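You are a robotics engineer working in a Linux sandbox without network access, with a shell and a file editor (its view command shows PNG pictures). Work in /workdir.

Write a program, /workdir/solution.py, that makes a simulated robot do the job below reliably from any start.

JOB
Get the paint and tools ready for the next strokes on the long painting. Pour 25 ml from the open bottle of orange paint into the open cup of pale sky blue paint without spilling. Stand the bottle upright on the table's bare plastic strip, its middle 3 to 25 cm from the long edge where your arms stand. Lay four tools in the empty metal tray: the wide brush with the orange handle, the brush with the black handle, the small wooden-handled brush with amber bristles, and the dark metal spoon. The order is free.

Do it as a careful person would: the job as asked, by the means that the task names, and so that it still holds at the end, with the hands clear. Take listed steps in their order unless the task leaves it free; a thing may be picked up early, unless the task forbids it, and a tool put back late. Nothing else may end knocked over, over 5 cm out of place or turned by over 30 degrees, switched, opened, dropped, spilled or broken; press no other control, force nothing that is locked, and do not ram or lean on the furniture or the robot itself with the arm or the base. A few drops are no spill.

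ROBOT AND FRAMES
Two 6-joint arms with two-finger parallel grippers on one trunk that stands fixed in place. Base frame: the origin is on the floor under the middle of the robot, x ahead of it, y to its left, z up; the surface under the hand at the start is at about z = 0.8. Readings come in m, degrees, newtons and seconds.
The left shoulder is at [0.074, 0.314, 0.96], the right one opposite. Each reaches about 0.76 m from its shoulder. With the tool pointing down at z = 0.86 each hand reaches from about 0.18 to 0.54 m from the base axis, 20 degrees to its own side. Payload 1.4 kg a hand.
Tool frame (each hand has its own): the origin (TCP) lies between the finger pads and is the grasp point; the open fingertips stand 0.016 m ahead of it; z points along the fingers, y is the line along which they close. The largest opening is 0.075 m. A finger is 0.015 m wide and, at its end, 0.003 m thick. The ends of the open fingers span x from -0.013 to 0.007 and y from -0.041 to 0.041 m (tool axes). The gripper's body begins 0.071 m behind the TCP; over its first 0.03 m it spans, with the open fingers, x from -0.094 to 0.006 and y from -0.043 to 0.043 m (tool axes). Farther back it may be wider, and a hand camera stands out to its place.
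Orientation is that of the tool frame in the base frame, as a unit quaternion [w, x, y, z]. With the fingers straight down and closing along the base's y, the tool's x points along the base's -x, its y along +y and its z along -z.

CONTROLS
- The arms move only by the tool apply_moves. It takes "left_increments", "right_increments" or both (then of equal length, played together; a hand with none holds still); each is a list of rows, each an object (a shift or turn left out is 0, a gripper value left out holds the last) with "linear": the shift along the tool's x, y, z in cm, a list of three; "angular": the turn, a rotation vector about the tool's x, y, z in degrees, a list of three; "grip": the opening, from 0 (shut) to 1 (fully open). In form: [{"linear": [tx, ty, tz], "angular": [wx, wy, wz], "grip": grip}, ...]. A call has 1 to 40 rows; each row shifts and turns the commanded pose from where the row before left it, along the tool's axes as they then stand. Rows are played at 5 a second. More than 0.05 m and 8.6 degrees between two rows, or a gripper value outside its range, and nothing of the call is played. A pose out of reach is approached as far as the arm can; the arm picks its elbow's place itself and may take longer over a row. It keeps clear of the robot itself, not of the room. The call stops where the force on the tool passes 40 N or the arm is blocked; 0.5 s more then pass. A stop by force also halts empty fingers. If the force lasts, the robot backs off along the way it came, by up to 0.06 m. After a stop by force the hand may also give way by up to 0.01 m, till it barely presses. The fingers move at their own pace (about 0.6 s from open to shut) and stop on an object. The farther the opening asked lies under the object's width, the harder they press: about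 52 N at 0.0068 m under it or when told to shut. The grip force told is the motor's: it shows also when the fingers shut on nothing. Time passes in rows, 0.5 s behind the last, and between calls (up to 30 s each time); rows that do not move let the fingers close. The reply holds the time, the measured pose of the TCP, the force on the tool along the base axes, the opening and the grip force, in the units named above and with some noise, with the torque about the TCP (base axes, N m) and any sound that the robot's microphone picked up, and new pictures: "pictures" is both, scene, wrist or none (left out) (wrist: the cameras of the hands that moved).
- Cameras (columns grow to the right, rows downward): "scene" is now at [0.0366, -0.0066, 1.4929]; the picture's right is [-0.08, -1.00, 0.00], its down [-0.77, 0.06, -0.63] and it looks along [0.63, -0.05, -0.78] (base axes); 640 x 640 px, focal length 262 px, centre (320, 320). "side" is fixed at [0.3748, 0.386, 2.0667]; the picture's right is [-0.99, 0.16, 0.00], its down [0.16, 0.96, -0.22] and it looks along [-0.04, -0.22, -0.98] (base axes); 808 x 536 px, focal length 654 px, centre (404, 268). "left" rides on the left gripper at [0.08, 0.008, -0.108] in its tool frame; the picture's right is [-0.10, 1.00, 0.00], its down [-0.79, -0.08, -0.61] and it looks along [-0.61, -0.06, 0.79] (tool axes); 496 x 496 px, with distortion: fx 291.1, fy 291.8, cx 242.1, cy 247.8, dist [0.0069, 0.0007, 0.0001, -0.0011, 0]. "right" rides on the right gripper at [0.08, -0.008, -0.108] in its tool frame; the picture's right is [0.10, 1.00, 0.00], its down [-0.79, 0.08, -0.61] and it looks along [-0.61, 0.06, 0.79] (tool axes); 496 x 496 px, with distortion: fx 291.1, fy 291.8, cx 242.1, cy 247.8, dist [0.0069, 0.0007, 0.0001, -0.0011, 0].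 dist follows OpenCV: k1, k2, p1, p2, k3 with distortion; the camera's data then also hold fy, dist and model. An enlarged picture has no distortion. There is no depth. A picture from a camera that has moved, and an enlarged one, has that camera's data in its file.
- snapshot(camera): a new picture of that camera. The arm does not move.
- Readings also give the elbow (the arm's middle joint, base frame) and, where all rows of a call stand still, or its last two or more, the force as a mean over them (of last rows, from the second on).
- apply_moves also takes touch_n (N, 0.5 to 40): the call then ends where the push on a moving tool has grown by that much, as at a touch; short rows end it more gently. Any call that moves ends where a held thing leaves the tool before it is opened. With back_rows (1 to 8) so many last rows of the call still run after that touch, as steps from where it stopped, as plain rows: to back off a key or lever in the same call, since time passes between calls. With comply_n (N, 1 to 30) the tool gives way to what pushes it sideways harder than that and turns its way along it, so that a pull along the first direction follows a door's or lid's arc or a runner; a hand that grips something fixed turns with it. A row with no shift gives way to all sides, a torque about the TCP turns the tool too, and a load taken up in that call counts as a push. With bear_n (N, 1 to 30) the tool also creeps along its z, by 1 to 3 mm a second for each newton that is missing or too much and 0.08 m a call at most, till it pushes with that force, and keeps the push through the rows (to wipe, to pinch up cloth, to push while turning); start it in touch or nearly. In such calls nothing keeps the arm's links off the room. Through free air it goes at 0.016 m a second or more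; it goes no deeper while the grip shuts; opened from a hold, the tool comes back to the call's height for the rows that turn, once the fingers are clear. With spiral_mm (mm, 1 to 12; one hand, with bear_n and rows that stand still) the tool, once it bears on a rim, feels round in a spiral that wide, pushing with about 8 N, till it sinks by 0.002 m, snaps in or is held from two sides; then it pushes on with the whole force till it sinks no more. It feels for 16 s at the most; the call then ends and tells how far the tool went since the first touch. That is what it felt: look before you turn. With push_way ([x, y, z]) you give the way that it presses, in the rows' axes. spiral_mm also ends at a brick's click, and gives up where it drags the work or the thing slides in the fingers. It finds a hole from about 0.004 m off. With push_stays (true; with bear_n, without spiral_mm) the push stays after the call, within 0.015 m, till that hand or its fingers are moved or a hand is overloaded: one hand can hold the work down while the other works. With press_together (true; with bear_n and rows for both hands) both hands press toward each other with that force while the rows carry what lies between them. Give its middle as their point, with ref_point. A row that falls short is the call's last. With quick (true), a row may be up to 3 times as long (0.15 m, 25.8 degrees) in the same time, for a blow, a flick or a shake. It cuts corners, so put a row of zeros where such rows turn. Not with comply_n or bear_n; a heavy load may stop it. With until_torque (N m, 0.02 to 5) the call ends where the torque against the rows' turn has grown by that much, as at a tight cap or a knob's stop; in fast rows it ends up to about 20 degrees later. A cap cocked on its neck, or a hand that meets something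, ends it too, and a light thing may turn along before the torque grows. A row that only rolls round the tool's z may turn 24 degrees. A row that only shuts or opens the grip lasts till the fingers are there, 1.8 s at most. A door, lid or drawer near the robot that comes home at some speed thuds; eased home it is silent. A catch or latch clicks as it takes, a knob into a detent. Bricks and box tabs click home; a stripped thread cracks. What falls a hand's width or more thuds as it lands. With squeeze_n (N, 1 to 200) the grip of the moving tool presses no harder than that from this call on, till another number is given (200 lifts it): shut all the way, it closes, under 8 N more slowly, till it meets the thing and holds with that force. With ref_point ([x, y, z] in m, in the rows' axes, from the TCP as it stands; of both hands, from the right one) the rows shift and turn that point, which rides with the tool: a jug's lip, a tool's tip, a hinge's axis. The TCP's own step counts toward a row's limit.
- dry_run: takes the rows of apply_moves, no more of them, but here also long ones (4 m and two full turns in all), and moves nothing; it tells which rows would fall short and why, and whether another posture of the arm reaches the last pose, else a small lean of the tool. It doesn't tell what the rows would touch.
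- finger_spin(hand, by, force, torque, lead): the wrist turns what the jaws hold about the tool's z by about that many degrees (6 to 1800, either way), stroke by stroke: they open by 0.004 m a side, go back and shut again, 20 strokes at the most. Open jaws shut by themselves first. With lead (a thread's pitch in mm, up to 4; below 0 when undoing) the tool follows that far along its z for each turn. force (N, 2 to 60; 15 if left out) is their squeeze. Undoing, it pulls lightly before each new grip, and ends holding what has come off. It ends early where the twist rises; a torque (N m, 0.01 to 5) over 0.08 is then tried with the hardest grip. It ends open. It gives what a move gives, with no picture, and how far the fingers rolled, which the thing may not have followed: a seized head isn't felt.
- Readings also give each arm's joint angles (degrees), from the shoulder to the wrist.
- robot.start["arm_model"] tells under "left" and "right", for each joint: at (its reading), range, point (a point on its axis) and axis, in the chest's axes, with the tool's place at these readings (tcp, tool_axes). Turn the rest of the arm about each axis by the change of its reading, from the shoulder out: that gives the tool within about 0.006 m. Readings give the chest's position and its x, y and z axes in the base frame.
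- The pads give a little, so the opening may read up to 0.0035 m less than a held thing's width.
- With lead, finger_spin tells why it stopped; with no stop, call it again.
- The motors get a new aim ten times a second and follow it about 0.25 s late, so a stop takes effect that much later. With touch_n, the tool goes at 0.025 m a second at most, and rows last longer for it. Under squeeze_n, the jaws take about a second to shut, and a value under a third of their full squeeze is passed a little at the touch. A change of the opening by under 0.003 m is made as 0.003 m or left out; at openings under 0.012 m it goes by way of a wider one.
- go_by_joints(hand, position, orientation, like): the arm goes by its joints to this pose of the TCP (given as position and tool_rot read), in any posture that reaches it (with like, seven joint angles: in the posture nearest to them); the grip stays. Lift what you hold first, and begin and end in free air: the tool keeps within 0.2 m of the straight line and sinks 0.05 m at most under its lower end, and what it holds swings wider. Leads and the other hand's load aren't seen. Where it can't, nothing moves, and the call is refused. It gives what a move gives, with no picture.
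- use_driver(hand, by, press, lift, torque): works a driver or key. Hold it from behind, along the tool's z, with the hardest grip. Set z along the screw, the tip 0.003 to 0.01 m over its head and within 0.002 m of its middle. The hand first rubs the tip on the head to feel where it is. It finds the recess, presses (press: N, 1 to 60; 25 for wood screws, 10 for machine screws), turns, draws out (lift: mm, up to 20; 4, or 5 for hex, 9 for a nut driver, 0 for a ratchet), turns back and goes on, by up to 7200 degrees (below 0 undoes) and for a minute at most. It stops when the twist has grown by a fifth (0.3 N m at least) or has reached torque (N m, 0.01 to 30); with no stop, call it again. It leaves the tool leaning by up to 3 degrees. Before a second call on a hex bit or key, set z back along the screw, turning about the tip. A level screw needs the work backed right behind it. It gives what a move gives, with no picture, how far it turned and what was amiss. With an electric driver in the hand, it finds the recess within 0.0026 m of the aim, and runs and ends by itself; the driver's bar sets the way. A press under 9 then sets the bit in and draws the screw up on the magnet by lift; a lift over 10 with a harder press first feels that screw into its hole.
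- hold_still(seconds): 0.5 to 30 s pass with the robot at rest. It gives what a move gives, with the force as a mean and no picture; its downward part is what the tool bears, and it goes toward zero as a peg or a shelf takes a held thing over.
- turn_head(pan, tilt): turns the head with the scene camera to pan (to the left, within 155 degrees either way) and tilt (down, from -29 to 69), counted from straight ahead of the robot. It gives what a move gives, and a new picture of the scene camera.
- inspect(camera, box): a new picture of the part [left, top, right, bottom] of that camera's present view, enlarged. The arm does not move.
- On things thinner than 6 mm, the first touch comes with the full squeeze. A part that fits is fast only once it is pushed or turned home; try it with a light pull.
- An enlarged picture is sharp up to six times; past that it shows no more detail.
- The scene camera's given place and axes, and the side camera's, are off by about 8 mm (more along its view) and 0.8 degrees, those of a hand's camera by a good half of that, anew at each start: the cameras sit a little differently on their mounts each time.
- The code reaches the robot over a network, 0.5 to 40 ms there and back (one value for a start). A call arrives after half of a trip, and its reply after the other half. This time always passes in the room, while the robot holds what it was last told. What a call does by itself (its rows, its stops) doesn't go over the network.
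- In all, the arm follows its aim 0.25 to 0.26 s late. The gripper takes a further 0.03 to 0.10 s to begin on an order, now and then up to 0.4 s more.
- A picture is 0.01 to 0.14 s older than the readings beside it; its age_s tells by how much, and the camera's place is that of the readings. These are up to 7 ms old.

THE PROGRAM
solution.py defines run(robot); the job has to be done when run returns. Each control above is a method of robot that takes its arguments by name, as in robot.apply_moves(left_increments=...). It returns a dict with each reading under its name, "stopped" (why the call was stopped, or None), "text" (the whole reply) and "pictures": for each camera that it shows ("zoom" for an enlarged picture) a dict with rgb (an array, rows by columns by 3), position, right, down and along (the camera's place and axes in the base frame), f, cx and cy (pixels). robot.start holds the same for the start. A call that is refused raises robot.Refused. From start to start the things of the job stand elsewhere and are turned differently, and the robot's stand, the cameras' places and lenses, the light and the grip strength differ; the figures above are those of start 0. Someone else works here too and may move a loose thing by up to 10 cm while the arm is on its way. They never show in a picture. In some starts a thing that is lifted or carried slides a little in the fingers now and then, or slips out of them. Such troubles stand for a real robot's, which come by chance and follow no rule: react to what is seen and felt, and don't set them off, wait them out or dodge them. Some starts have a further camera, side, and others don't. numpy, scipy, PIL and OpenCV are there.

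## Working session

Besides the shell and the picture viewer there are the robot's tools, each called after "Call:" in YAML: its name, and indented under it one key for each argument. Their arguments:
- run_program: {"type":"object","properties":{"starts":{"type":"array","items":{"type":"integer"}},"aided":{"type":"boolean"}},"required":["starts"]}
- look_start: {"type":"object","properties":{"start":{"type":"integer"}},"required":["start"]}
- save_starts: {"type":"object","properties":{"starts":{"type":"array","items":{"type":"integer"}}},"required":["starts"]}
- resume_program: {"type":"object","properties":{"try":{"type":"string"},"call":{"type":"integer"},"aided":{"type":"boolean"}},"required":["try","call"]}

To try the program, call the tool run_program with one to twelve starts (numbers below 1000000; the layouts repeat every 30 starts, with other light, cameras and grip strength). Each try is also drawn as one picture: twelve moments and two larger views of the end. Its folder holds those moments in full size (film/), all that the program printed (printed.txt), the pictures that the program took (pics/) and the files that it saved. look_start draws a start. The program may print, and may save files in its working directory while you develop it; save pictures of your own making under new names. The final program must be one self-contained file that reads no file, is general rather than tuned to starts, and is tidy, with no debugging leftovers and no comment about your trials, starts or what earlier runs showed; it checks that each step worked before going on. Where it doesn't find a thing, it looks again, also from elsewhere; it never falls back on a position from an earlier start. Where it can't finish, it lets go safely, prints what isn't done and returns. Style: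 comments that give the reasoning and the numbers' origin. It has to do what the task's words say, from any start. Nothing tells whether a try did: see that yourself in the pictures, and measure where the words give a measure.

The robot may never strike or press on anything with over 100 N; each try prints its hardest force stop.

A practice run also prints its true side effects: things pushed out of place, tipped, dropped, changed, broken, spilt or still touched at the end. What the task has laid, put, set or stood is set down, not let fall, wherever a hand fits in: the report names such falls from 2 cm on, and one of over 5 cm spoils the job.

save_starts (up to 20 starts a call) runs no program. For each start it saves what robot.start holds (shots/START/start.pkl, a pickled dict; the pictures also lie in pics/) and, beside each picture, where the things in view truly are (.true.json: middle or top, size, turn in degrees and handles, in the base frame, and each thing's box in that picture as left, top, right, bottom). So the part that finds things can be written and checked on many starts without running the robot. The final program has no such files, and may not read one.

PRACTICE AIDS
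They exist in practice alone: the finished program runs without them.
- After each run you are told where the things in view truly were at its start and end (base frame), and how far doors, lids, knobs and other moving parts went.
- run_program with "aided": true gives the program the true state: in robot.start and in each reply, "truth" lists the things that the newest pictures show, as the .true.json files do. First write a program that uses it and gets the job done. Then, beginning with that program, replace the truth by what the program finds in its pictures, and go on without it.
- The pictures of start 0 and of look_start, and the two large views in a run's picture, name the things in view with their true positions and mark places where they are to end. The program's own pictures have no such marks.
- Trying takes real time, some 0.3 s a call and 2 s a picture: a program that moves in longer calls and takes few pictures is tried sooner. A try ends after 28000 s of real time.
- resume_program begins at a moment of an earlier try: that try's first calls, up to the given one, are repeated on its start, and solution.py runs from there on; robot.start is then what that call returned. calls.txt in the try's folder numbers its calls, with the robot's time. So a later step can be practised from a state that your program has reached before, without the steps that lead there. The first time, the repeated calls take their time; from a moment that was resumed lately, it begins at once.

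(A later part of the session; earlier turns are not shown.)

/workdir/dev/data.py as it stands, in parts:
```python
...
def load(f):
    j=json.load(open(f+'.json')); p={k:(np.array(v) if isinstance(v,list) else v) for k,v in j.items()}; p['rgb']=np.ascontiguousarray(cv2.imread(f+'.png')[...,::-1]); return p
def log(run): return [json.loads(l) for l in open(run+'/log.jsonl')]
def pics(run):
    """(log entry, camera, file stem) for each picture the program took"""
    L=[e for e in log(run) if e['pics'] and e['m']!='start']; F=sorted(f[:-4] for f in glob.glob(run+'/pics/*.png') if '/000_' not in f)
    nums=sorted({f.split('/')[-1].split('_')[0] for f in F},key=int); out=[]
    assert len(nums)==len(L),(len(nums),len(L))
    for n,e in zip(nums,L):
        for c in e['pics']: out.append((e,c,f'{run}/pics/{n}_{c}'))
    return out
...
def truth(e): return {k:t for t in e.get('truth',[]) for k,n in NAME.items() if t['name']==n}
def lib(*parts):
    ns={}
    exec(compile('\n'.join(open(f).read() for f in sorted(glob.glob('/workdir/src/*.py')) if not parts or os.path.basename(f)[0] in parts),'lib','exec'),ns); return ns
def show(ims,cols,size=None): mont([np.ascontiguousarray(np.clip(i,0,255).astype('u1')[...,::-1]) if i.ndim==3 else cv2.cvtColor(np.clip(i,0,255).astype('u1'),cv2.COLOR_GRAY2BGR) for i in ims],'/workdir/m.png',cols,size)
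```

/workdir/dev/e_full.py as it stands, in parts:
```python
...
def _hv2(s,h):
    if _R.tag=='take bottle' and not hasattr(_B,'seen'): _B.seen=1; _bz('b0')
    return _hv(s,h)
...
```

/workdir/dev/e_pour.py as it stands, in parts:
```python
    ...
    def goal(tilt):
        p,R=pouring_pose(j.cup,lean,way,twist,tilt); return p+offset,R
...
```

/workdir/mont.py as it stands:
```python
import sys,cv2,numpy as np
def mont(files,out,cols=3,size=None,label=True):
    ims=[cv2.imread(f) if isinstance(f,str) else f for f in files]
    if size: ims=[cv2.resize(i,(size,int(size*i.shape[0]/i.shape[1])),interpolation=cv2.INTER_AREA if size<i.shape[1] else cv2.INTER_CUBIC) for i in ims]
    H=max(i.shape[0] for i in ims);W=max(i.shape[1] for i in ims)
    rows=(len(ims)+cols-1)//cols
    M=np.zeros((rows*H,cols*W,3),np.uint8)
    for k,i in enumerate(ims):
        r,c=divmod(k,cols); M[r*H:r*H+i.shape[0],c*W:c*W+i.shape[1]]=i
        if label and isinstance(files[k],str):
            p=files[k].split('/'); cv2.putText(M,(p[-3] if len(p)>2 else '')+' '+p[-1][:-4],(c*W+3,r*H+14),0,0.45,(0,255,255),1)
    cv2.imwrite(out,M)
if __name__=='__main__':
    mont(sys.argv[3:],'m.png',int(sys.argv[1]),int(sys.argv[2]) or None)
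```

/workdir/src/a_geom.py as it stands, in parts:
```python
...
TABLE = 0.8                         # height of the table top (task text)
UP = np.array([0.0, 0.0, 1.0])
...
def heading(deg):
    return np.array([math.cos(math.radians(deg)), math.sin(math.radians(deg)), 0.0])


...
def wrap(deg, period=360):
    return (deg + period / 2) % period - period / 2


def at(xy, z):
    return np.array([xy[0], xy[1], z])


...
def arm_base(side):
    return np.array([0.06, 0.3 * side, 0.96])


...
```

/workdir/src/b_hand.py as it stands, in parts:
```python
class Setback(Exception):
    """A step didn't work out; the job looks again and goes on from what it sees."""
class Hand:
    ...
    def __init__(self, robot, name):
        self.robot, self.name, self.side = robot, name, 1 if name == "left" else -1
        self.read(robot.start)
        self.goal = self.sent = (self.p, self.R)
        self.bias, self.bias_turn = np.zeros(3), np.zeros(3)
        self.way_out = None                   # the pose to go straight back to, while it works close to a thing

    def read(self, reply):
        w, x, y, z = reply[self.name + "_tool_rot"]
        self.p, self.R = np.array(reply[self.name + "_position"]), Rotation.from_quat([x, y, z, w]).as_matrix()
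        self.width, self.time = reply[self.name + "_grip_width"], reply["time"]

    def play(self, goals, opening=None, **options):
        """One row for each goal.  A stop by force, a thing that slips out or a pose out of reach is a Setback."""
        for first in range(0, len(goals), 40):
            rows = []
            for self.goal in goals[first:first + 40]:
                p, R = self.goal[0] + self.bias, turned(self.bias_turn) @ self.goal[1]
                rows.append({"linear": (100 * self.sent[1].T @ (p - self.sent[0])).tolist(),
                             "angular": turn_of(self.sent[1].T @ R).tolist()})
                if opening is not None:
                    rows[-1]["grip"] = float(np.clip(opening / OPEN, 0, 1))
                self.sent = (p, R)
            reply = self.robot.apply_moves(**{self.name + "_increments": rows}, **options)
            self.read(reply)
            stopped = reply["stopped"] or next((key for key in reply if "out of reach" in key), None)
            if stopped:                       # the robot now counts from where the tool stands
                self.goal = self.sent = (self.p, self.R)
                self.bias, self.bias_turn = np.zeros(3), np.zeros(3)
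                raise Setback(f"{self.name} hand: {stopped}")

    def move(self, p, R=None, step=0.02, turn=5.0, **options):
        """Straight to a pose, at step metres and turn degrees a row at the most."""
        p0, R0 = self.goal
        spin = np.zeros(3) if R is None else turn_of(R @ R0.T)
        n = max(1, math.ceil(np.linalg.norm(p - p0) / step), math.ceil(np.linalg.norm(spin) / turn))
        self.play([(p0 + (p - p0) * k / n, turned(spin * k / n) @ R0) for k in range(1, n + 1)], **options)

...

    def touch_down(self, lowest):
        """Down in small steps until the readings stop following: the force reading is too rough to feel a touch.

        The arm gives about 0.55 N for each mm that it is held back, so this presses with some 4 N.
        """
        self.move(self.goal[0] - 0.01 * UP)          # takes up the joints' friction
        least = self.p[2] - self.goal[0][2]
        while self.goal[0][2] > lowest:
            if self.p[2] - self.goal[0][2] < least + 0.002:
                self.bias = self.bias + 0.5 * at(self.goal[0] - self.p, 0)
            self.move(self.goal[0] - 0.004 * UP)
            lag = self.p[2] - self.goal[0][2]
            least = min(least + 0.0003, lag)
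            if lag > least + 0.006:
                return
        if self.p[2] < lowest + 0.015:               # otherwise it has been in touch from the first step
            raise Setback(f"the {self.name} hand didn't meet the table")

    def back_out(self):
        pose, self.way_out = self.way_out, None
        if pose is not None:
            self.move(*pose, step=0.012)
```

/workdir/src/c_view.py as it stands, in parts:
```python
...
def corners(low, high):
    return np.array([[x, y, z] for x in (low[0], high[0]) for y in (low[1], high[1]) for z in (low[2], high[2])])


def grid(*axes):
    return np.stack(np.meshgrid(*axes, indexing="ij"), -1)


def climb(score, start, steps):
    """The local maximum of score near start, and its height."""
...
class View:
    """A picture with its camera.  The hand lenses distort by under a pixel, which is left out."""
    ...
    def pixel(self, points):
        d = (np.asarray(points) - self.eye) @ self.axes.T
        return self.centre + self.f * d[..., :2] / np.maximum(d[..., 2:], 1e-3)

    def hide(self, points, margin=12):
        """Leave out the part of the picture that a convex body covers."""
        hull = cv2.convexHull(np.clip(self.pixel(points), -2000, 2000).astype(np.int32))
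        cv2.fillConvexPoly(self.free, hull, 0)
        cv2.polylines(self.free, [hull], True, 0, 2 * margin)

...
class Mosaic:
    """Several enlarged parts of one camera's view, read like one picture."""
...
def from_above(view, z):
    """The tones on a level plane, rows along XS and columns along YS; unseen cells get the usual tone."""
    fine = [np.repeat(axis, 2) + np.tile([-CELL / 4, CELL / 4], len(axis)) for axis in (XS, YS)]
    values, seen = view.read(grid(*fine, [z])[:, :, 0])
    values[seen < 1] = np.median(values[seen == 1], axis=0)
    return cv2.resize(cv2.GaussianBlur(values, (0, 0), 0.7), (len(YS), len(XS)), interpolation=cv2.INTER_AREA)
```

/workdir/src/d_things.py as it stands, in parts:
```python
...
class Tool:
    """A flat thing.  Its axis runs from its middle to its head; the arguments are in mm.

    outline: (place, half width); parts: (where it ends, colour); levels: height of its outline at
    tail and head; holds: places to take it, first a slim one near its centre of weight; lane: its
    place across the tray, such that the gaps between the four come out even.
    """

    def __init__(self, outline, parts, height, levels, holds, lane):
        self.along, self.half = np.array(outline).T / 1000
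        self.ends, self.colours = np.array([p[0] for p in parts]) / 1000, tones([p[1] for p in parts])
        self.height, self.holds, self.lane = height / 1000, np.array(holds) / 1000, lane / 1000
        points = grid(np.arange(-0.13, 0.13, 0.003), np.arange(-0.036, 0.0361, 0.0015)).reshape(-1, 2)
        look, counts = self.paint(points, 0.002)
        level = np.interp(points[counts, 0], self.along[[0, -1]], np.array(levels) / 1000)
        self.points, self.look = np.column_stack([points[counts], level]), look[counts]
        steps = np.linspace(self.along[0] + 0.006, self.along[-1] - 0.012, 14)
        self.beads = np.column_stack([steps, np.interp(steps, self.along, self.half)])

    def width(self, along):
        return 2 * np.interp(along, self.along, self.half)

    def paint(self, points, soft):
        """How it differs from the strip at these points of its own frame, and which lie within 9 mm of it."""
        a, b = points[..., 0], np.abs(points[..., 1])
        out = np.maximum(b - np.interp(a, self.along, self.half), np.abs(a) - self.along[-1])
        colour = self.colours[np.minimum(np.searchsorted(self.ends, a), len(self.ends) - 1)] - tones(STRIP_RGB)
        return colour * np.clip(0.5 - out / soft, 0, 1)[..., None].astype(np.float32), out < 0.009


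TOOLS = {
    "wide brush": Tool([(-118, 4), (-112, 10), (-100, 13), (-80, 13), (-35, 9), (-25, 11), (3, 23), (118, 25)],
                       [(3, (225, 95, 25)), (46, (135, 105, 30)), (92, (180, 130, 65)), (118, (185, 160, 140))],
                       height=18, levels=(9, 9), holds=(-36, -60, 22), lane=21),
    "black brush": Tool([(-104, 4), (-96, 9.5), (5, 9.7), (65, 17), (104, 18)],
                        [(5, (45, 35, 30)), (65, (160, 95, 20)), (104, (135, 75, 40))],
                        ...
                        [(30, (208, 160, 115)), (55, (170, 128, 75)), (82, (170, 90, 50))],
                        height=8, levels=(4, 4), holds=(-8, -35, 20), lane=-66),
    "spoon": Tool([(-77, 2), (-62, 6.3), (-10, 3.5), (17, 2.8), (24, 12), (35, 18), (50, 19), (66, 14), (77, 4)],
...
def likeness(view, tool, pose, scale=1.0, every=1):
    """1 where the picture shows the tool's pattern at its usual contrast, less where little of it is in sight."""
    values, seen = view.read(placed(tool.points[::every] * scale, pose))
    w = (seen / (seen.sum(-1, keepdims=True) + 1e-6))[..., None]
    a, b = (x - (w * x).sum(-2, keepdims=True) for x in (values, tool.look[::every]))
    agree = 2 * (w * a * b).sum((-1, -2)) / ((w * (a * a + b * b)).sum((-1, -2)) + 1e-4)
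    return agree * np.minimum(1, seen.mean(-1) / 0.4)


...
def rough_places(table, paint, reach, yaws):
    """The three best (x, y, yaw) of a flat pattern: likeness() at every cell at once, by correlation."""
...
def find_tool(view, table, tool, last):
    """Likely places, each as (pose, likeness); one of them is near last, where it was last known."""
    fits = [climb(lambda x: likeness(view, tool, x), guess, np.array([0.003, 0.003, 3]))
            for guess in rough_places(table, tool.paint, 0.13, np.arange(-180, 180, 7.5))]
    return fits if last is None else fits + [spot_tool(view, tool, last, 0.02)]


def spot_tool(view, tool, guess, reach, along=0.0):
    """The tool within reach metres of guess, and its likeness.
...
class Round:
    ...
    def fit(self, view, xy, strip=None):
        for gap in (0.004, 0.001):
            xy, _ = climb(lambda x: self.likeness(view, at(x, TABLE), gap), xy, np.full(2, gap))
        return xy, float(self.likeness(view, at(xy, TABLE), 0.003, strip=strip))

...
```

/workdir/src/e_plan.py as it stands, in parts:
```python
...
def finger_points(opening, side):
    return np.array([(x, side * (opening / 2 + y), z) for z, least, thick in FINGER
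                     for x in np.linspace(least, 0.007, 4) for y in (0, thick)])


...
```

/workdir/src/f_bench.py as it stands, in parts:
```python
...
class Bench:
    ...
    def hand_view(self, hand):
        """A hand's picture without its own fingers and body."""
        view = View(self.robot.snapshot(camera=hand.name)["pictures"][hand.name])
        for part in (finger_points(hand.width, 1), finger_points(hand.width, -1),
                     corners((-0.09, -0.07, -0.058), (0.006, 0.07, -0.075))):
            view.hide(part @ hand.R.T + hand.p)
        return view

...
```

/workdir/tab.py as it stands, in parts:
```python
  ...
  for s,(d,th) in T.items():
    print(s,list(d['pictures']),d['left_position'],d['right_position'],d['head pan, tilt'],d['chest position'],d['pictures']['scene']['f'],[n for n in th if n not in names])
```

View /workdir/m.png

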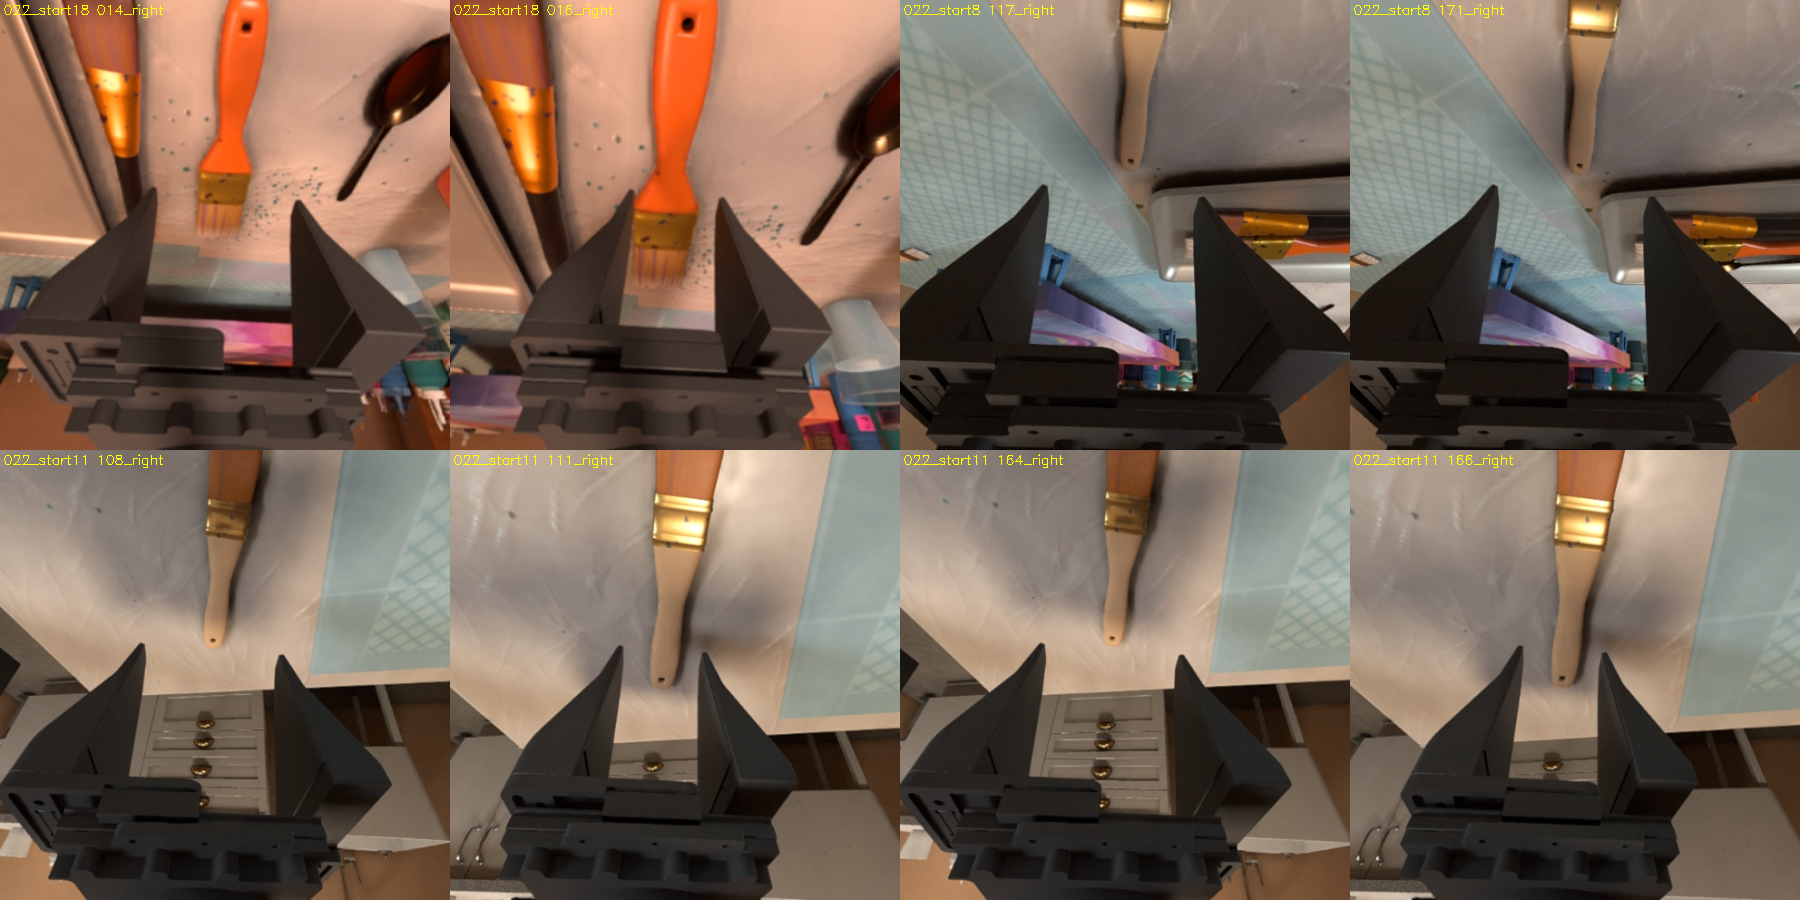

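```bash
cd /workdir && cat > /tmp/d1.py <<'E'
from data import *
for run in sorted(glob.glob('runs/02[12]*'))[:7]:
    L=[e for e in log(run) if 'left_position' in e]
    for i in range(10,len(L)):
        for h in ('left','right'):
            w=lambda e:e[h+'_grip_width']
            if abs(w(L[i])-w(L[i-1]))>0.012 and np.linalg.norm(np.subtract(L[i][h+'_position'],L[i-1][h+'_position']))<0.008 and L[i][h+'_position'][2]<0.91 and L[i-1]['m']=='apply_moves' and L[i]['tag']!='take bottle':
                S=L[i-8:i]; z=np.array([e[h+'_position'][2] for e in S])*1000; F=np.array([e[h+'_force'][2] for e in S]); p=L[i][h+'_position']
                print(run[14:],h[0],'take' if w(L[i])<w(L[i-1]) else 'put ','r%.2f'%np.hypot(p[0]-0.06,abs(p[1]-(0.3 if h=='left' else -0.3))),'z%.0f'%z[-1],' '.join('%4.1f'%d for d in -np.diff(z)),'|',' '.join('%2.0f'%f for f in F[1:]))
E
./py /tmp/d1.py
```

```text
1 l take r0.36 z818  3.9  3.4  5.5  1.6  0.3  0.1 -0.3 |  0  2  1  3  7  7  6
1 l put  r0.36 z820  2.8  1.4  4.1  2.9  4.6  0.8 -0.7 |  3  3  4  4  4  7  6
1 r take r0.32 z815  4.6  4.4  3.1  2.1  0.1  0.2 -0.1 |  3  2  2  4  7  9  7
1 r put  r0.32 z816  4.4  4.3  2.8  3.1  0.5 -0.1 -0.3 |  2  2  2  3  6  9  6
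1 l take r0.32 z820  4.4  4.7  4.0  1.2  0.4  0.6 -0.5 |  2  2  3  8 11 18 11
1 l put  r0.32 z820  3.7  4.3  4.7  1.4  0.4  0.3 -0.3 |  1  1  2  2  6  9  6
1 l put  r0.33 z894  4.8  3.5  3.1  5.4  1.9 -0.1 -0.1 | -1 -0  1 -0  1  2  3
1 l take r0.42 z820  4.8  3.6  3.8  2.0  0.3  0.3 -0.3 |  2  2  2  4  5  8  5
1 l put  r0.52 z827  3.0  4.5  5.3  1.9  0.2  0.5 -0.3 |  1  2  2  4  5  5  4
1 l take r0.37 z820  4.2  3.6  3.8  2.9  0.2  0.3 -0.2 |  2  3  2  3  6  9  6
1 l put  r0.47 z827  3.5  3.8  4.6  1.9  1.3  0.7 -0.3 | -1  1  1  2  3  6  2
1 r take r0.32 z816  4.0  4.2  4.8  3.3  0.8  0.1 -0.2 |  2  3  2  2  5  9  6
1 r put  r0.37 z820  3.6  3.8  5.6  2.6  0.8  0.3 -0.3 |  2  2  2  2  5  7  5
1 l take r0.32 z819  4.5  4.1  3.3  2.0  0.3  0.3 -0.3 |  2  2  2  3  8 11  8
1 l put  r0.46 z825  3.6  4.3  5.2  3.3  0.2  0.3 -0.3 |  1  2  1  3  3  4  4
14 r take r0.58 z825  4.1  5.5  5.5  3.2 -0.1  0.1 -0.0 |  1  1  1  2  2  6  4
14 r put  r0.39 z822  4.4  4.2  3.5  2.2 -0.0  1.5 -0.2 |  2  2  1  2  4  5  2
14 r take r0.49 z819  3.7  0.6  4.3  5.0  0.9  0.1 -0.2 |  1  1  2  2  3  5  3
14 r put  r0.39 z819  3.6  4.3  4.1  4.1  0.7  0.3 -0.3 |  1  0  2  0  4  7  4
14 r take r0.39 z814  3.8  3.4  3.3  4.1 -0.0  0.2 -0.2 |  0  2  2  3  5  7  6
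14 r put  r0.35 z819  3.6  4.2  5.0  4.7  0.1  0.1 -0.4 |  2  2  1  2  4  7  4
14 l take r0.26 z812  4.1  3.9  3.7  3.3  0.1  0.3 -0.2 |  2  2  2  6 11 20 14
14 l put  r0.54 z823  4.5  3.7  2.5  2.9  0.2  0.1 -0.1 |  2  2  2  2  3  5  3
11 l take r0.31 z817  4.6  3.6  3.7  3.7  0.7  0.2 -0.3 |  2  2  2  2  5  8  4
11 l put  r0.47 z824  4.0  3.5  5.0  1.9  0.8  0.1 -0.1 |  0 -0  1  3  5  6  2
11 l take r0.37 z819  3.9  4.1  4.5  3.9  1.1  0.2 -0.3 |  1  2  3  2  4  8  5
11 l put  r0.53 z827  2.2  5.2  5.5  4.2  0.7  0.6 -0.5 |  2  1  2  1  2  4  1
11 l take r0.27 z821  4.5  3.4  5.2  2.4  0.4  0.4 -0.3 |  1  2  2  7 11 17 12
11 l put  r0.44 z826  4.8  4.6  3.5  2.0  0.2  0.3 -0.3 |  2  2  1  2  4  4  4
11 r take r0.37 z817  3.4  3.5  4.1  1.3  0.3  0.2 -0.1 |  1  0  1  3  6  7  6
11 r put  r0.31 z822  4.0  3.8  4.2  3.6  1.0  0.3 -0.3 |  1  1  2  3  3  6  4
11 l put  r0.37 z888  3.9  4.6  3.4  5.2  3.2  0.9 -0.2 |  0 -0  1  1  3  2  3
13 l take r0.46 z818  4.8  4.5  3.2  3.9  1.3 -0.0 -0.3 |  3  2  2  2  4  5  4
13 l put  r0.58 z828  3.6  4.6  3.7  3.0  0.4  0.5 -0.5 |  1  0 -0  0  2  4  3
13 r take r0.47 z817  4.0  4.2  4.7  1.7  0.1  0.3 -0.1 |  2  2  2  4  5  6  4
13 r put  r0.38 z820  4.6  3.1  4.2  3.7  0.3  0.2 -0.2 |  0  2  2  2  4  7  4
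13 r take r0.40 z816  3.7  3.9  4.6  2.1  0.4  0.2 -0.3 |  2  2  2  4  7  8  6
13 r put  r0.40 z820  4.6  3.4  4.1  1.9  0.3  0.2 -0.3 |  2  1  1  3  5  8  5
13 l put  r0.51 z825  4.3  5.7  2.2  4.0  1.6  0.1 -0.2 |  2  1  1  1  4  6  4
18 r take r0.50 z836  1.2  3.5  2.3  9.2  0.3  0.5  0.2 |  1  1  1  1  1  2 -1
18 r put  r0.50 z836  3.5  2.3  9.2  0.3  0.5  0.2 -0.8 |  1  1  1  1  2 -1 -2
19 l take r0.34 z819  3.6  4.1  4.0  2.7  0.2  0.3 -0.4 |  2  2  2  3  5  8  5
19 l put  r0.47 z827  4.4  3.1  4.3  4.8  0.1  0.2 -0.1 |  1  1  1  2  4  5  3
19 r take r0.45 z820  5.0  3.4  4.2  2.9  0.3  0.1 -0.2 |  1  1  1  2  4  5  5
19 r put  r0.32 z820  3.4  4.3  4.4  3.0  1.5  0.1 -0.1 |  1  1  2  3  4  7  4
19 r put  r0.31 z819  4.3  4.2  3.0  1.6  2.4  0.2 -0.2 |  1  2  3  4  5  8  6
19 l take r0.29 z818  3.6  4.7  4.1  2.5  0.2  0.7 -0.5 |  2  2  2  4  7 10  7
19 l put  r0.42 z825  1.8  4.0  4.2  3.9  1.2  0.3 -0.3 |  1  1  1  2  2  5  4
21 l take r0.34 z816  3.6  4.0  4.0  2.6  0.1  0.1 -0.2 |  2  1  2  4  5 10  6
21 l put  r0.48 z824  3.4  4.1  3.9  1.9  0.5  0.2 -0.2 |  0  1  1  3  4  6  3
21 l take r0.40 z815  3.7  4.6  3.2  4.0  0.2  0.1 -0.2 |  2  3  2  3  5  8  5
21 l put  r0.53 z824  3.4  4.6  4.3  0.8  1.6  0.5 -0.4 |  2  1  1  1  2  3  2
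21 r take r0.39 z816  4.4  3.5  5.3  2.9  0.5  0.3 -0.3 |  1  2  2  2  4  6  5
21 r put  r0.36 z820  3.0  5.3  4.1  2.1  0.7  0.3 -0.4 |  3  2  1  3  5  7  3
21 l take r0.26 z815  4.7  3.9  3.8  3.2 -0.0  0.1 -0.1 |  2  2  2  5  7 12  7
21 l put  r0.44 z825  1.3  1.4  3.0  3.2  4.1  0.3 -0.1 |  3  2  3  4  4  6  5
21 l put  r0.35 z874  4.5  3.1  4.1  4.4  1.8  0.2 -0.1 |  0  1  0  1  1  2  2
```

```bash
cd /workdir && python3 - <<'E'
s=open('src/b_hand.py').read()
a=s.index('    def touch_down'); b=s.index('    def back_out')
s=s[:a]+'''    def touch_down(self, height):
        """Down to about this height, until the readings stop following: the force reading is too rough to feel a touch.

        The arm is softer the farther it reaches.  The lag allowed here is more than its joints'
        friction holds in free air, and presses with some 5 N; most of that is then taken back.
        """
        allowed = 0.004 + 0.045 * math.dist(self.p[:2], arm_base(self.side)[:2])**2
        self.move(self.goal[0] - 0.01 * UP)
        least = lag = self.p[2] - self.goal[0][2]
        while lag < least + allowed:
            if self.p[2] < height - 0.035:
                raise Setback(f"the {self.name} hand didn't meet the table")
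            if lag < least + 0.002:           # still free: keep it over its aim
                self.bias = self.bias + 0.5 * at(self.goal[0] - self.p, 0)
            self.move(self.goal[0] - 0.004 * UP)
            lag = self.p[2] - self.goal[0][2]
            least = min(least + 0.0003, lag)
        self.move(self.goal[0] + (lag - least - 0.004) * UP)

'''+s[b:]
s=s.replace('''        self.way_out = None                   # the pose to go straight back to, while it works close to a thing
''','''        self.way_out = None                   # the pose to go straight back to, while it works close to a thing
        self.mount = np.zeros(3), 0.5         # its camera's shift from the stated place, and how sure that is
''')
open('src/b_hand.py','w').write(s)

s=open('src/d_things.py').read()
s+='''

# A fingertip's outline as its hand's camera sees it: (x, y beyond the pad, z) in the tool frame.
TIP = np.array([(-32, 0, -20), (-19.5, 0, 0), (-7.3, 0, 15), (5.9, 1.1, 16), (5, 5.5, 0), (5, 10.2, -20)]) / 1000


def fit_mount(view, hand):
    """The camera's shift from its stated place (tool axes), by where the two dark fingers show; and how well they do."""
    sides, steps = np.array([(1, 1, 1), (1, -1, 1)])[:, None, None], np.diff(TIP, axis=0)
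    edge = TIP[:-1] + np.linspace(0.1, 0.9, 5)[:, None, None] * steps + (0, hand.width / 2, 0)
    edge = (edge * sides) @ hand.R.T + hand.p
    out = np.cross((steps * sides) @ hand.R.T, edge - view.eye) * sides[..., 1:2]
    out /= np.linalg.norm(out, axis=-1, keepdims=True)

    def contrast(shift, gap):
        inner, outer = (view.read(edge - hand.R @ shift + g * out)[0][..., 0] for g in (-gap, gap))
        return np.tanh((outer - inner) / 0.5).mean()

    shift = np.zeros(3)
    for gap in (0.005, 0.002, 0.0008):
        shift, score = climb(lambda x: contrast(x, gap), shift, np.full(3, gap))
    return shift, score
'''
open('src/d_things.py','w').write(s)

s=open('src/f_bench.py').read()
s=s.replace('''        """A hand's picture without its own fingers and body."""
        view = View(self.robot.snapshot(camera=hand.name)["pictures"][hand.name])
''','''        """A hand's picture without its own fingers and body; the clearest sight of the fingers sets the camera's place."""
        view = View(self.robot.snapshot(camera=hand.name)["pictures"][hand.name])
        hand.mount = max(hand.mount, fit_mount(view, hand), key=lambda fit: fit[1])
        view.eye += hand.R @ hand.mount[0]
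''')
open('src/f_bench.py','w').write(s)
E
cat > /tmp/h1.py <<'E'
from data import *
import pickle
globals().update(lib())
class H: pass
def hands(run):
    L=log(run); last={}; st={}
    for e in L:
        last={**last,**e}; st[e['n']]=last
    for e,c,f in pics(run):
        if c in('left','right'):
            s=st[e['n']]; h=H(); w,x,y,z=s[c+'_tool_rot']; h.R=Rotation.from_quat([x,y,z,w]).as_matrix(); h.p=np.array(s[c+'_position']); h.width=s[c+'_grip_width']; h.name=c
            yield e,h,f
if __name__=='__main__':
  for run in sorted(glob.glob('runs/022*'))[:5]:
    out={'left':[],'right':[]}
    for e,h,f in hands(run):
        if e['tag'].startswith('take'):
            x,s=fit_mount(View(load(f)),h); out[h.name].append('%d,%d,%d:%d'%(*np.round(x*1000),s*100))
    for k in out: print(run[9:],k[0],' '.join(out[k]))
E
cp /tmp/h1.py dev/hands.py; ./py /tmp/h1.py
```

```text
start11 l 4,-1,11:37 5,0,14:32 -1,0,5:59 -1,0,6:69 -1,0,6:62 -2,0,7:62 13,4,6:16 8,6,-3:27
start11 r 5,5,-3:70 4,6,-1:78 5,6,-3:69 5,6,-1:79
start13 l 10,3,-13:39 -1,-3,4:61 2,-4,-1:57 -1,-3,4:83 -1,-3,3:65 0,-3,3:66
start13 r -5,5,-2:83 -6,7,14:34 -5,5,-2:76 -5,5,-2:76
start18 l 
start18 r -1,-2,1:68 -1,-3,2:67
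start19 l -3,-4,4:66 4,-4,12:41 2,-4,8:41 -8,-2,29:26 -3,-4,2:73 -3,-4,2:73
start19 r -2,2,-3:80 -2,2,-4:79 0,1,-3:67 0,2,-3:71
start21 l 7,-3,4:34 1,-3,-3:69 1,-2,-4:65 1,-2,-3:60 1,-2,-4:85 0,-3,-2:67 5,-2,2:35 5,-2,2:35
start21 r 5,-2,-2:73 4,-2,-1:70
```

```bash
cd /workdir && cat > /tmp/f3.py <<'E'
from hands import *
import time
D=[]
for s in range(40):
    st=pickle.load(open(f'shots/{s}/start.pkl','rb'))
    for c in ('left','right'):
        h=H(); w,x,y,z=st[c+'_tool_rot']; h.R=Rotation.from_quat([x,y,z,w]).as_matrix(); h.p=np.array(st[c+'_position']); h.width=st[c+'_grip_width']; D.append((View(st['pictures'][c]),h))
t=time.time(); F=[fit_mount(*d) for d in D]; print(time.time()-t)
for k in (0,1): print(' '.join('%d'%(100*f[1]) for f in F[k::2]))
X=np.array([f[0] for f in F if f[1]>0.58]); print(X.mean(0)*1000,X.std(0)*1000)
ims=[]
def draw(v,h,x):
    im=cv2.resize(v.rgb,None,fx=1.5,fy=1.5)
    for s in (1,-1): cv2.polylines(im,[(1.5*v.pixel(((TIP+[0,h.width/2,0])*[1,s,1]-x)@h.R.T+h.p)).astype('i4')],False,(0,255,0))
    return im[220:520,130:630]
for d,f in sorted(zip(D,F),key=lambda a:a[1][1])[:6]: ims.append(draw(*d,f[0]))
for run in ('runs/022_start11','runs/022_start21'):
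  for e,h,f in hands(run):
    if e['tag'].startswith('take'):
        v=View(load(f)); x,s=fit_mount(v,h)
        if s<0.4: ims.append(draw(v,h,x))
show(ims[:12],4,400)
E
./py /tmp/f3.py
```

```text
3.3593692779541016
46 45 44 44 46 45 46 45 44 43 45 42 47 43 43 42 45 44 45 45 43 43 46 44 45 46 45 45 44 43 43 46 45 43 43 44 43 44 84 45
49 81 79 68 40 82 66 71 42 53 52 78 83 39 77 73 76 38 67 54 40 78 76 55 40 68 42 81 68 43 54 83 43 65 39 76 68 71 73 39
[ 0.5176 -0.1764  0.0869] [3.675  2.8484 2.769 ]
```

View /workdir/m.png

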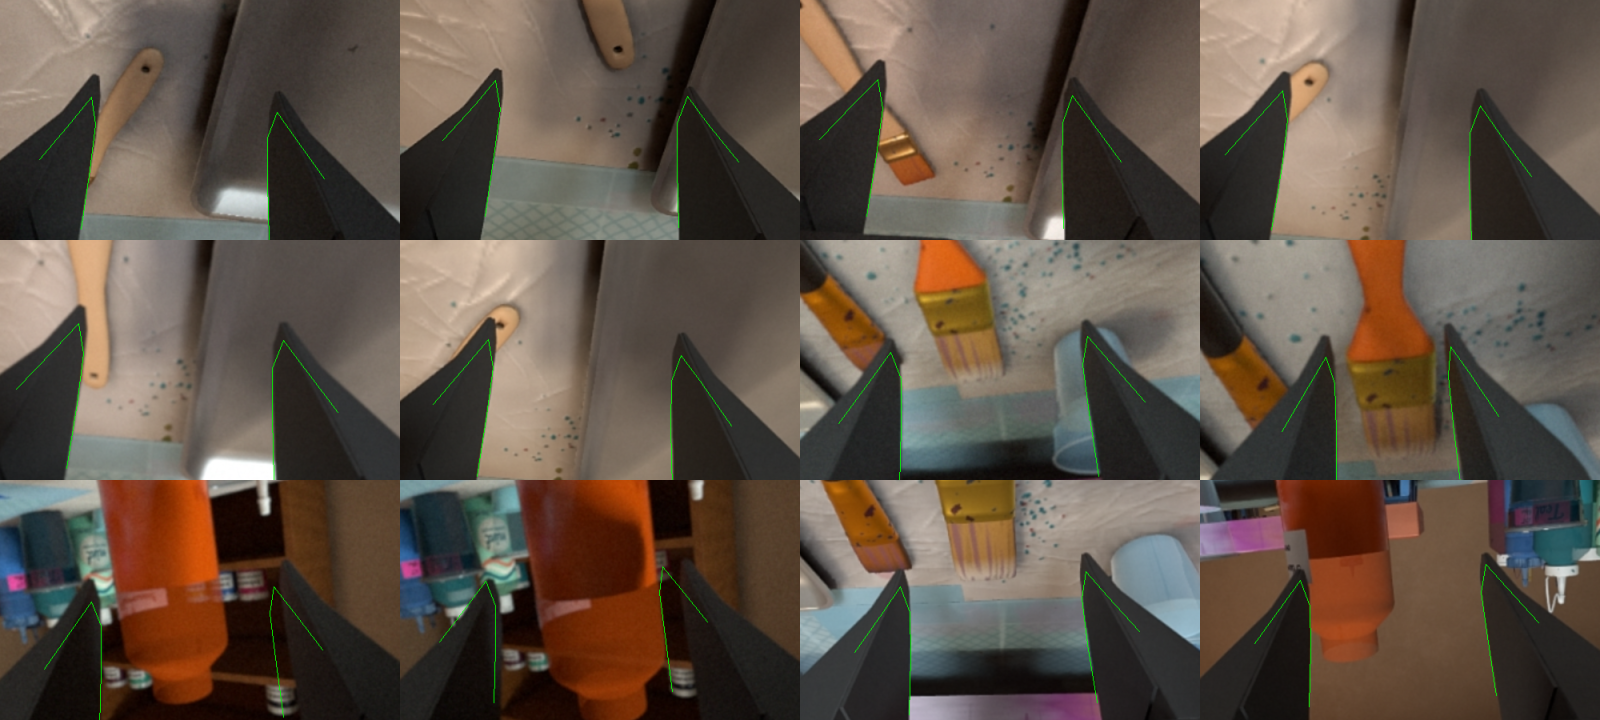

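```bash
cd /workdir && python3 - <<'E'
s=open('src/d_things.py').read()
a=s.index('    def contrast(shift, gap):')
s=s[:a]+'''    def contrast(shift, gap):
        points = edge.reshape(-1, 3) - (shift @ hand.R.T)[..., None, :]
        inner, outer = (view.read(points + g * out.reshape(-1, 3))[0][..., 0] for g in (-gap, gap))
        return np.tanh((outer - inner) / 0.5).mean(-1)

    shifts = grid(*[np.linspace(-0.012, 0.012, 17)] * 3).reshape(-1, 3)
    return climb(lambda shift: contrast(shift, 0.0008), shifts[contrast(shifts, 0.001).argmax()], np.full(3, 0.001))
'''
open('src/d_things.py','w').write(s)
E
./py /tmp/f3.py;  ./py dev/hands.py
```

```text
4.496248483657837
88 84 84 79 77 86 69 84 84 83 85 79 75 82 86 82 84 81 85 79 82 85 85 82 83 77 77 86 81 79 83 85 85 77 75 82 63 83 84 84
54 81 79 68 71 82 66 71 75 52 61 78 83 70 77 73 76 70 66 54 75 78 76 55 68 68 71 81 68 81 50 83 84 65 71 76 68 71 73 57
[-0.9789  0.4738  0.1816] [4.0364 2.7723 4.4192]
start11 l -1,0,5:66 -1,0,5:62 -1,0,5:59 -1,0,6:69 -1,0,6:62 -1,0,7:62 7,5,-7:34 8,6,-8:35
start11 r 5,5,-3:70 4,6,-1:78 5,6,-3:69 5,6,-1:79
start13 l 0,-3,3:48 -1,-3,3:61 2,-4,-1:57 -1,-3,4:83 -1,-3,3:65 0,-3,4:66
start13 r -5,5,-2:83 -4,5,-2:74 -5,5,-2:76 -5,5,-2:76
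start18 l 
start18 r -1,-3,1:68 -1,-3,2:67
start19 l -3,-4,4:66 -2,-4,2:69 -3,-4,2:77 -3,-4,3:71 -3,-4,2:73 -3,-4,2:73
start19 r -3,2,-3:80 -2,2,-3:79 0,1,-3:67 0,2,-3:71
start21 l 1,-3,-4:74 1,-3,-3:69 1,-2,-4:65 1,-2,-3:60 1,-2,-4:85 0,-3,-2:67 1,-2,-3:69 1,-2,-3:72
start21 r 5,-2,-2:73 4,-2,-1:70
```

```bash
cd /workdir && cat > /tmp/s1.py <<'E'
from data import *
from hands import hands
src=''.join(open(f).read() for f in sorted(glob.glob('/workdir/src/*.py'))).replace("for x in (values, tool.look[::every]))","for x in (values*WT, tool.look[::every]*WT))")
exec(src)
D=[]
for run in sorted(glob.glob('runs/02[12]*')):
    M={}; E=[x for x in hands(run) if x[0]['tag'].startswith('take') and 'bottle' not in x[0]['tag']]; V=[View(load(f)) for e,h,f in E]
    for (e,h,f),v in zip(E,V): M[h.name]=max(M.get(h.name,(0,0)),fit_mount(v,h),key=lambda f:f[1])
    for (e,h,f),v in zip(E,V):
        v.eye+=h.R@M[h.name][0]; n=e['tag'][5:]; t=truth(e)[n.split()[0]]
        for part in (finger_points(h.width, 1), finger_points(h.width, -1),corners((-0.09, -0.07, -0.058), (0.006, 0.07, -0.075))): v.hide(part @ h.R.T + h.p)
        D.append((n,v,np.array([*t['centre'][:2],t['yaw']+180*(n=='spoon')]),run,e['n']))
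for WT in np.float32([(1,1,1),(0.6,1,1),(0.35,1,1)]):
    for n in TOOLS:
        S=[spot_tool(v,TOOLS[n],g,0.04) for m,v,g,*_ in D if m==n]
        A=[spot_tool(v,TOOLS[n],g+[*(s*0.075*heading(g[2]+90)[:2]),0],0.03)[1] for m,v,g,*_ in D[::2] if m==n for s in (1,-1)]
        print(WT[0],n,np.round(np.sort([s[1] for s in S])[[0,1,2,len(S)//2]],2),'absent',np.round(np.sort(A)[[len(A)//2,-3,-2,-1]],2))
E
time ./py /tmp/s1.py
```

```text
1.0 wide brush [0.84 0.88 0.88 0.91] absent [0.27 0.54 0.55 0.6 ]
1.0 black brush [0.85 0.86 0.87 0.91] absent [0.15 0.5  0.51 0.91]
1.0 small brush [0.45 0.47 0.47 0.72] absent [0.22 0.4  0.42 0.44]
1.0 spoon [0.74 0.76 0.76 0.82] absent [0.3  0.44 0.46 0.55]
0.6 wide brush [0.84 0.9  0.9  0.92] absent [0.28 0.54 0.56 0.61]
0.6 black brush [0.84 0.86 0.87 0.91] absent [0.11 0.59 0.91 0.91]
0.6 small brush [0.63 0.63 0.68 0.84] absent [0.23 0.36 0.37 0.44]
0.6 spoon [0.66 0.68 0.7  0.76] absent [0.24 0.48 0.54 0.56]
0.35 wide brush [0.84 0.9  0.9  0.93] absent [0.29 0.54 0.56 0.61]
0.35 black brush [0.83 0.87 0.87 0.91] absent [0.1  0.62 0.91 0.91]
0.35 small brush [0.78 0.79 0.8  0.89] absent [0.23 0.44 0.54 0.55]
0.35 spoon [0.55 0.58 0.65 0.68] absent [0.18 0.48 0.49 0.54]
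real	0m42.161s
user	0m41.434s
sys	0m2.301s
```

```bash
cd /workdir && python3 - <<'E'
s=open('src/d_things.py').read()
s=s.replace('''    place across the tray, such that the gaps between the four come out even.
    """

    def __init__(self, outline, parts, height, levels, holds, lane):
''','''    place across the tray, such that the gaps between the four come out even; bright: how much its
    brightness counts beside its hue.
    """

    def __init__(self, outline, parts, height, levels, holds, lane, bright=1.0):
''')
s=s.replace('''        points = grid(np.arange(-0.13, 0.13, 0.003)''','''        self.weights = np.float32([bright, 1, 1])
        points = grid(np.arange(-0.13, 0.13, 0.003)''')
s=s.replace("        return colour * np.clip(0.5 - out / soft, 0, 1)[..., None].astype(np.float32), out < 0.009","        return colour * self.weights * np.clip(0.5 - out / soft, 0, 1)[..., None].astype(np.float32), out < 0.009")
s=s.replace("holds=(-8, -35, 20), lane=-66),","holds=(-8, -35, 20), lane=-66, bright=0.35),      # as pale as the strip")
s=s.replace("for x in (values, tool.look[::every]))","for x in (values * tool.weights, tool.look[::every]))")
s=s.replace("rough_places(table, tool.paint, 0.13","rough_places(table * tool.weights, tool.paint, 0.13")
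open('src/d_things.py','w').write(s)
E
cat > /tmp/s2.py <<'E'
from data import *
globals().update(lib())
n='small brush'; out=[]
for run in sorted(glob.glob('runs/01[45]*')+glob.glob('runs/02[12]*')):
    P=pics(run); Z=[]; S=[]
    for e,c,f in P:
        if e['tag']=='survey' and c=='zoom':
            Z.append(f)
            if len(Z)==3: S.append((e,Z)); Z=[]
    for e,Z in S[:1]+S[4:5]:
        t=truth(e).get('small') or truth(log(run)[0])['small']; v=Mosaic([View(load(f)) for f in Z]); F=find_tool(v,from_above(v,TABLE+0.008),TOOLS[n],None)
        ok=[math.dist(p[:2],t['centre'][:2])<0.035 and abs(wrap(p[2]-t['yaw']))<10 for p,s in F]
        out.append('%s %.2f/%.2f'%(run[14:],max([s for (p,s),o in zip(F,ok) if o]+[0]),max([s for (p,s),o in zip(F,ok) if not o]+[0])))
print(' | '.join(out))
E
time ./py /tmp/s2.py
```

```text
0 0.92/0.63 | 3 0.92/0.61 | 10 0.89/0.56 | 12 0.92/0.59 | 17 0.93/0.62 | 20 0.92/0.00 | 23 0.92/0.62 | 26 0.92/0.56 | 28 0.93/0.69 | 29 0.88/0.57 | 4 0.93/0.00 | 6 0.94/0.62 | 1 0.92/0.03 | 1 0.93/0.04 | 14 0.91/0.57 | 14 0.80/0.55 | 11 0.90/0.66 | 11 0.90/0.02 | 13 0.93/0.04 | 13 0.91/0.64 | 18 0.89/0.63 | 19 0.94/0.01 | 19 0.84/0.63 | 21 0.93/0.62 | 21 0.70/0.58 | 22 0.88/0.62 | 22 0.81/0.56 | 24 0.93/0.58 | 24 0.86/0.57 | 8 0.92/0.63 | 8 0.92/0.63
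real	0m36.503s
user	0m39.999s
sys	0m0.364s
```

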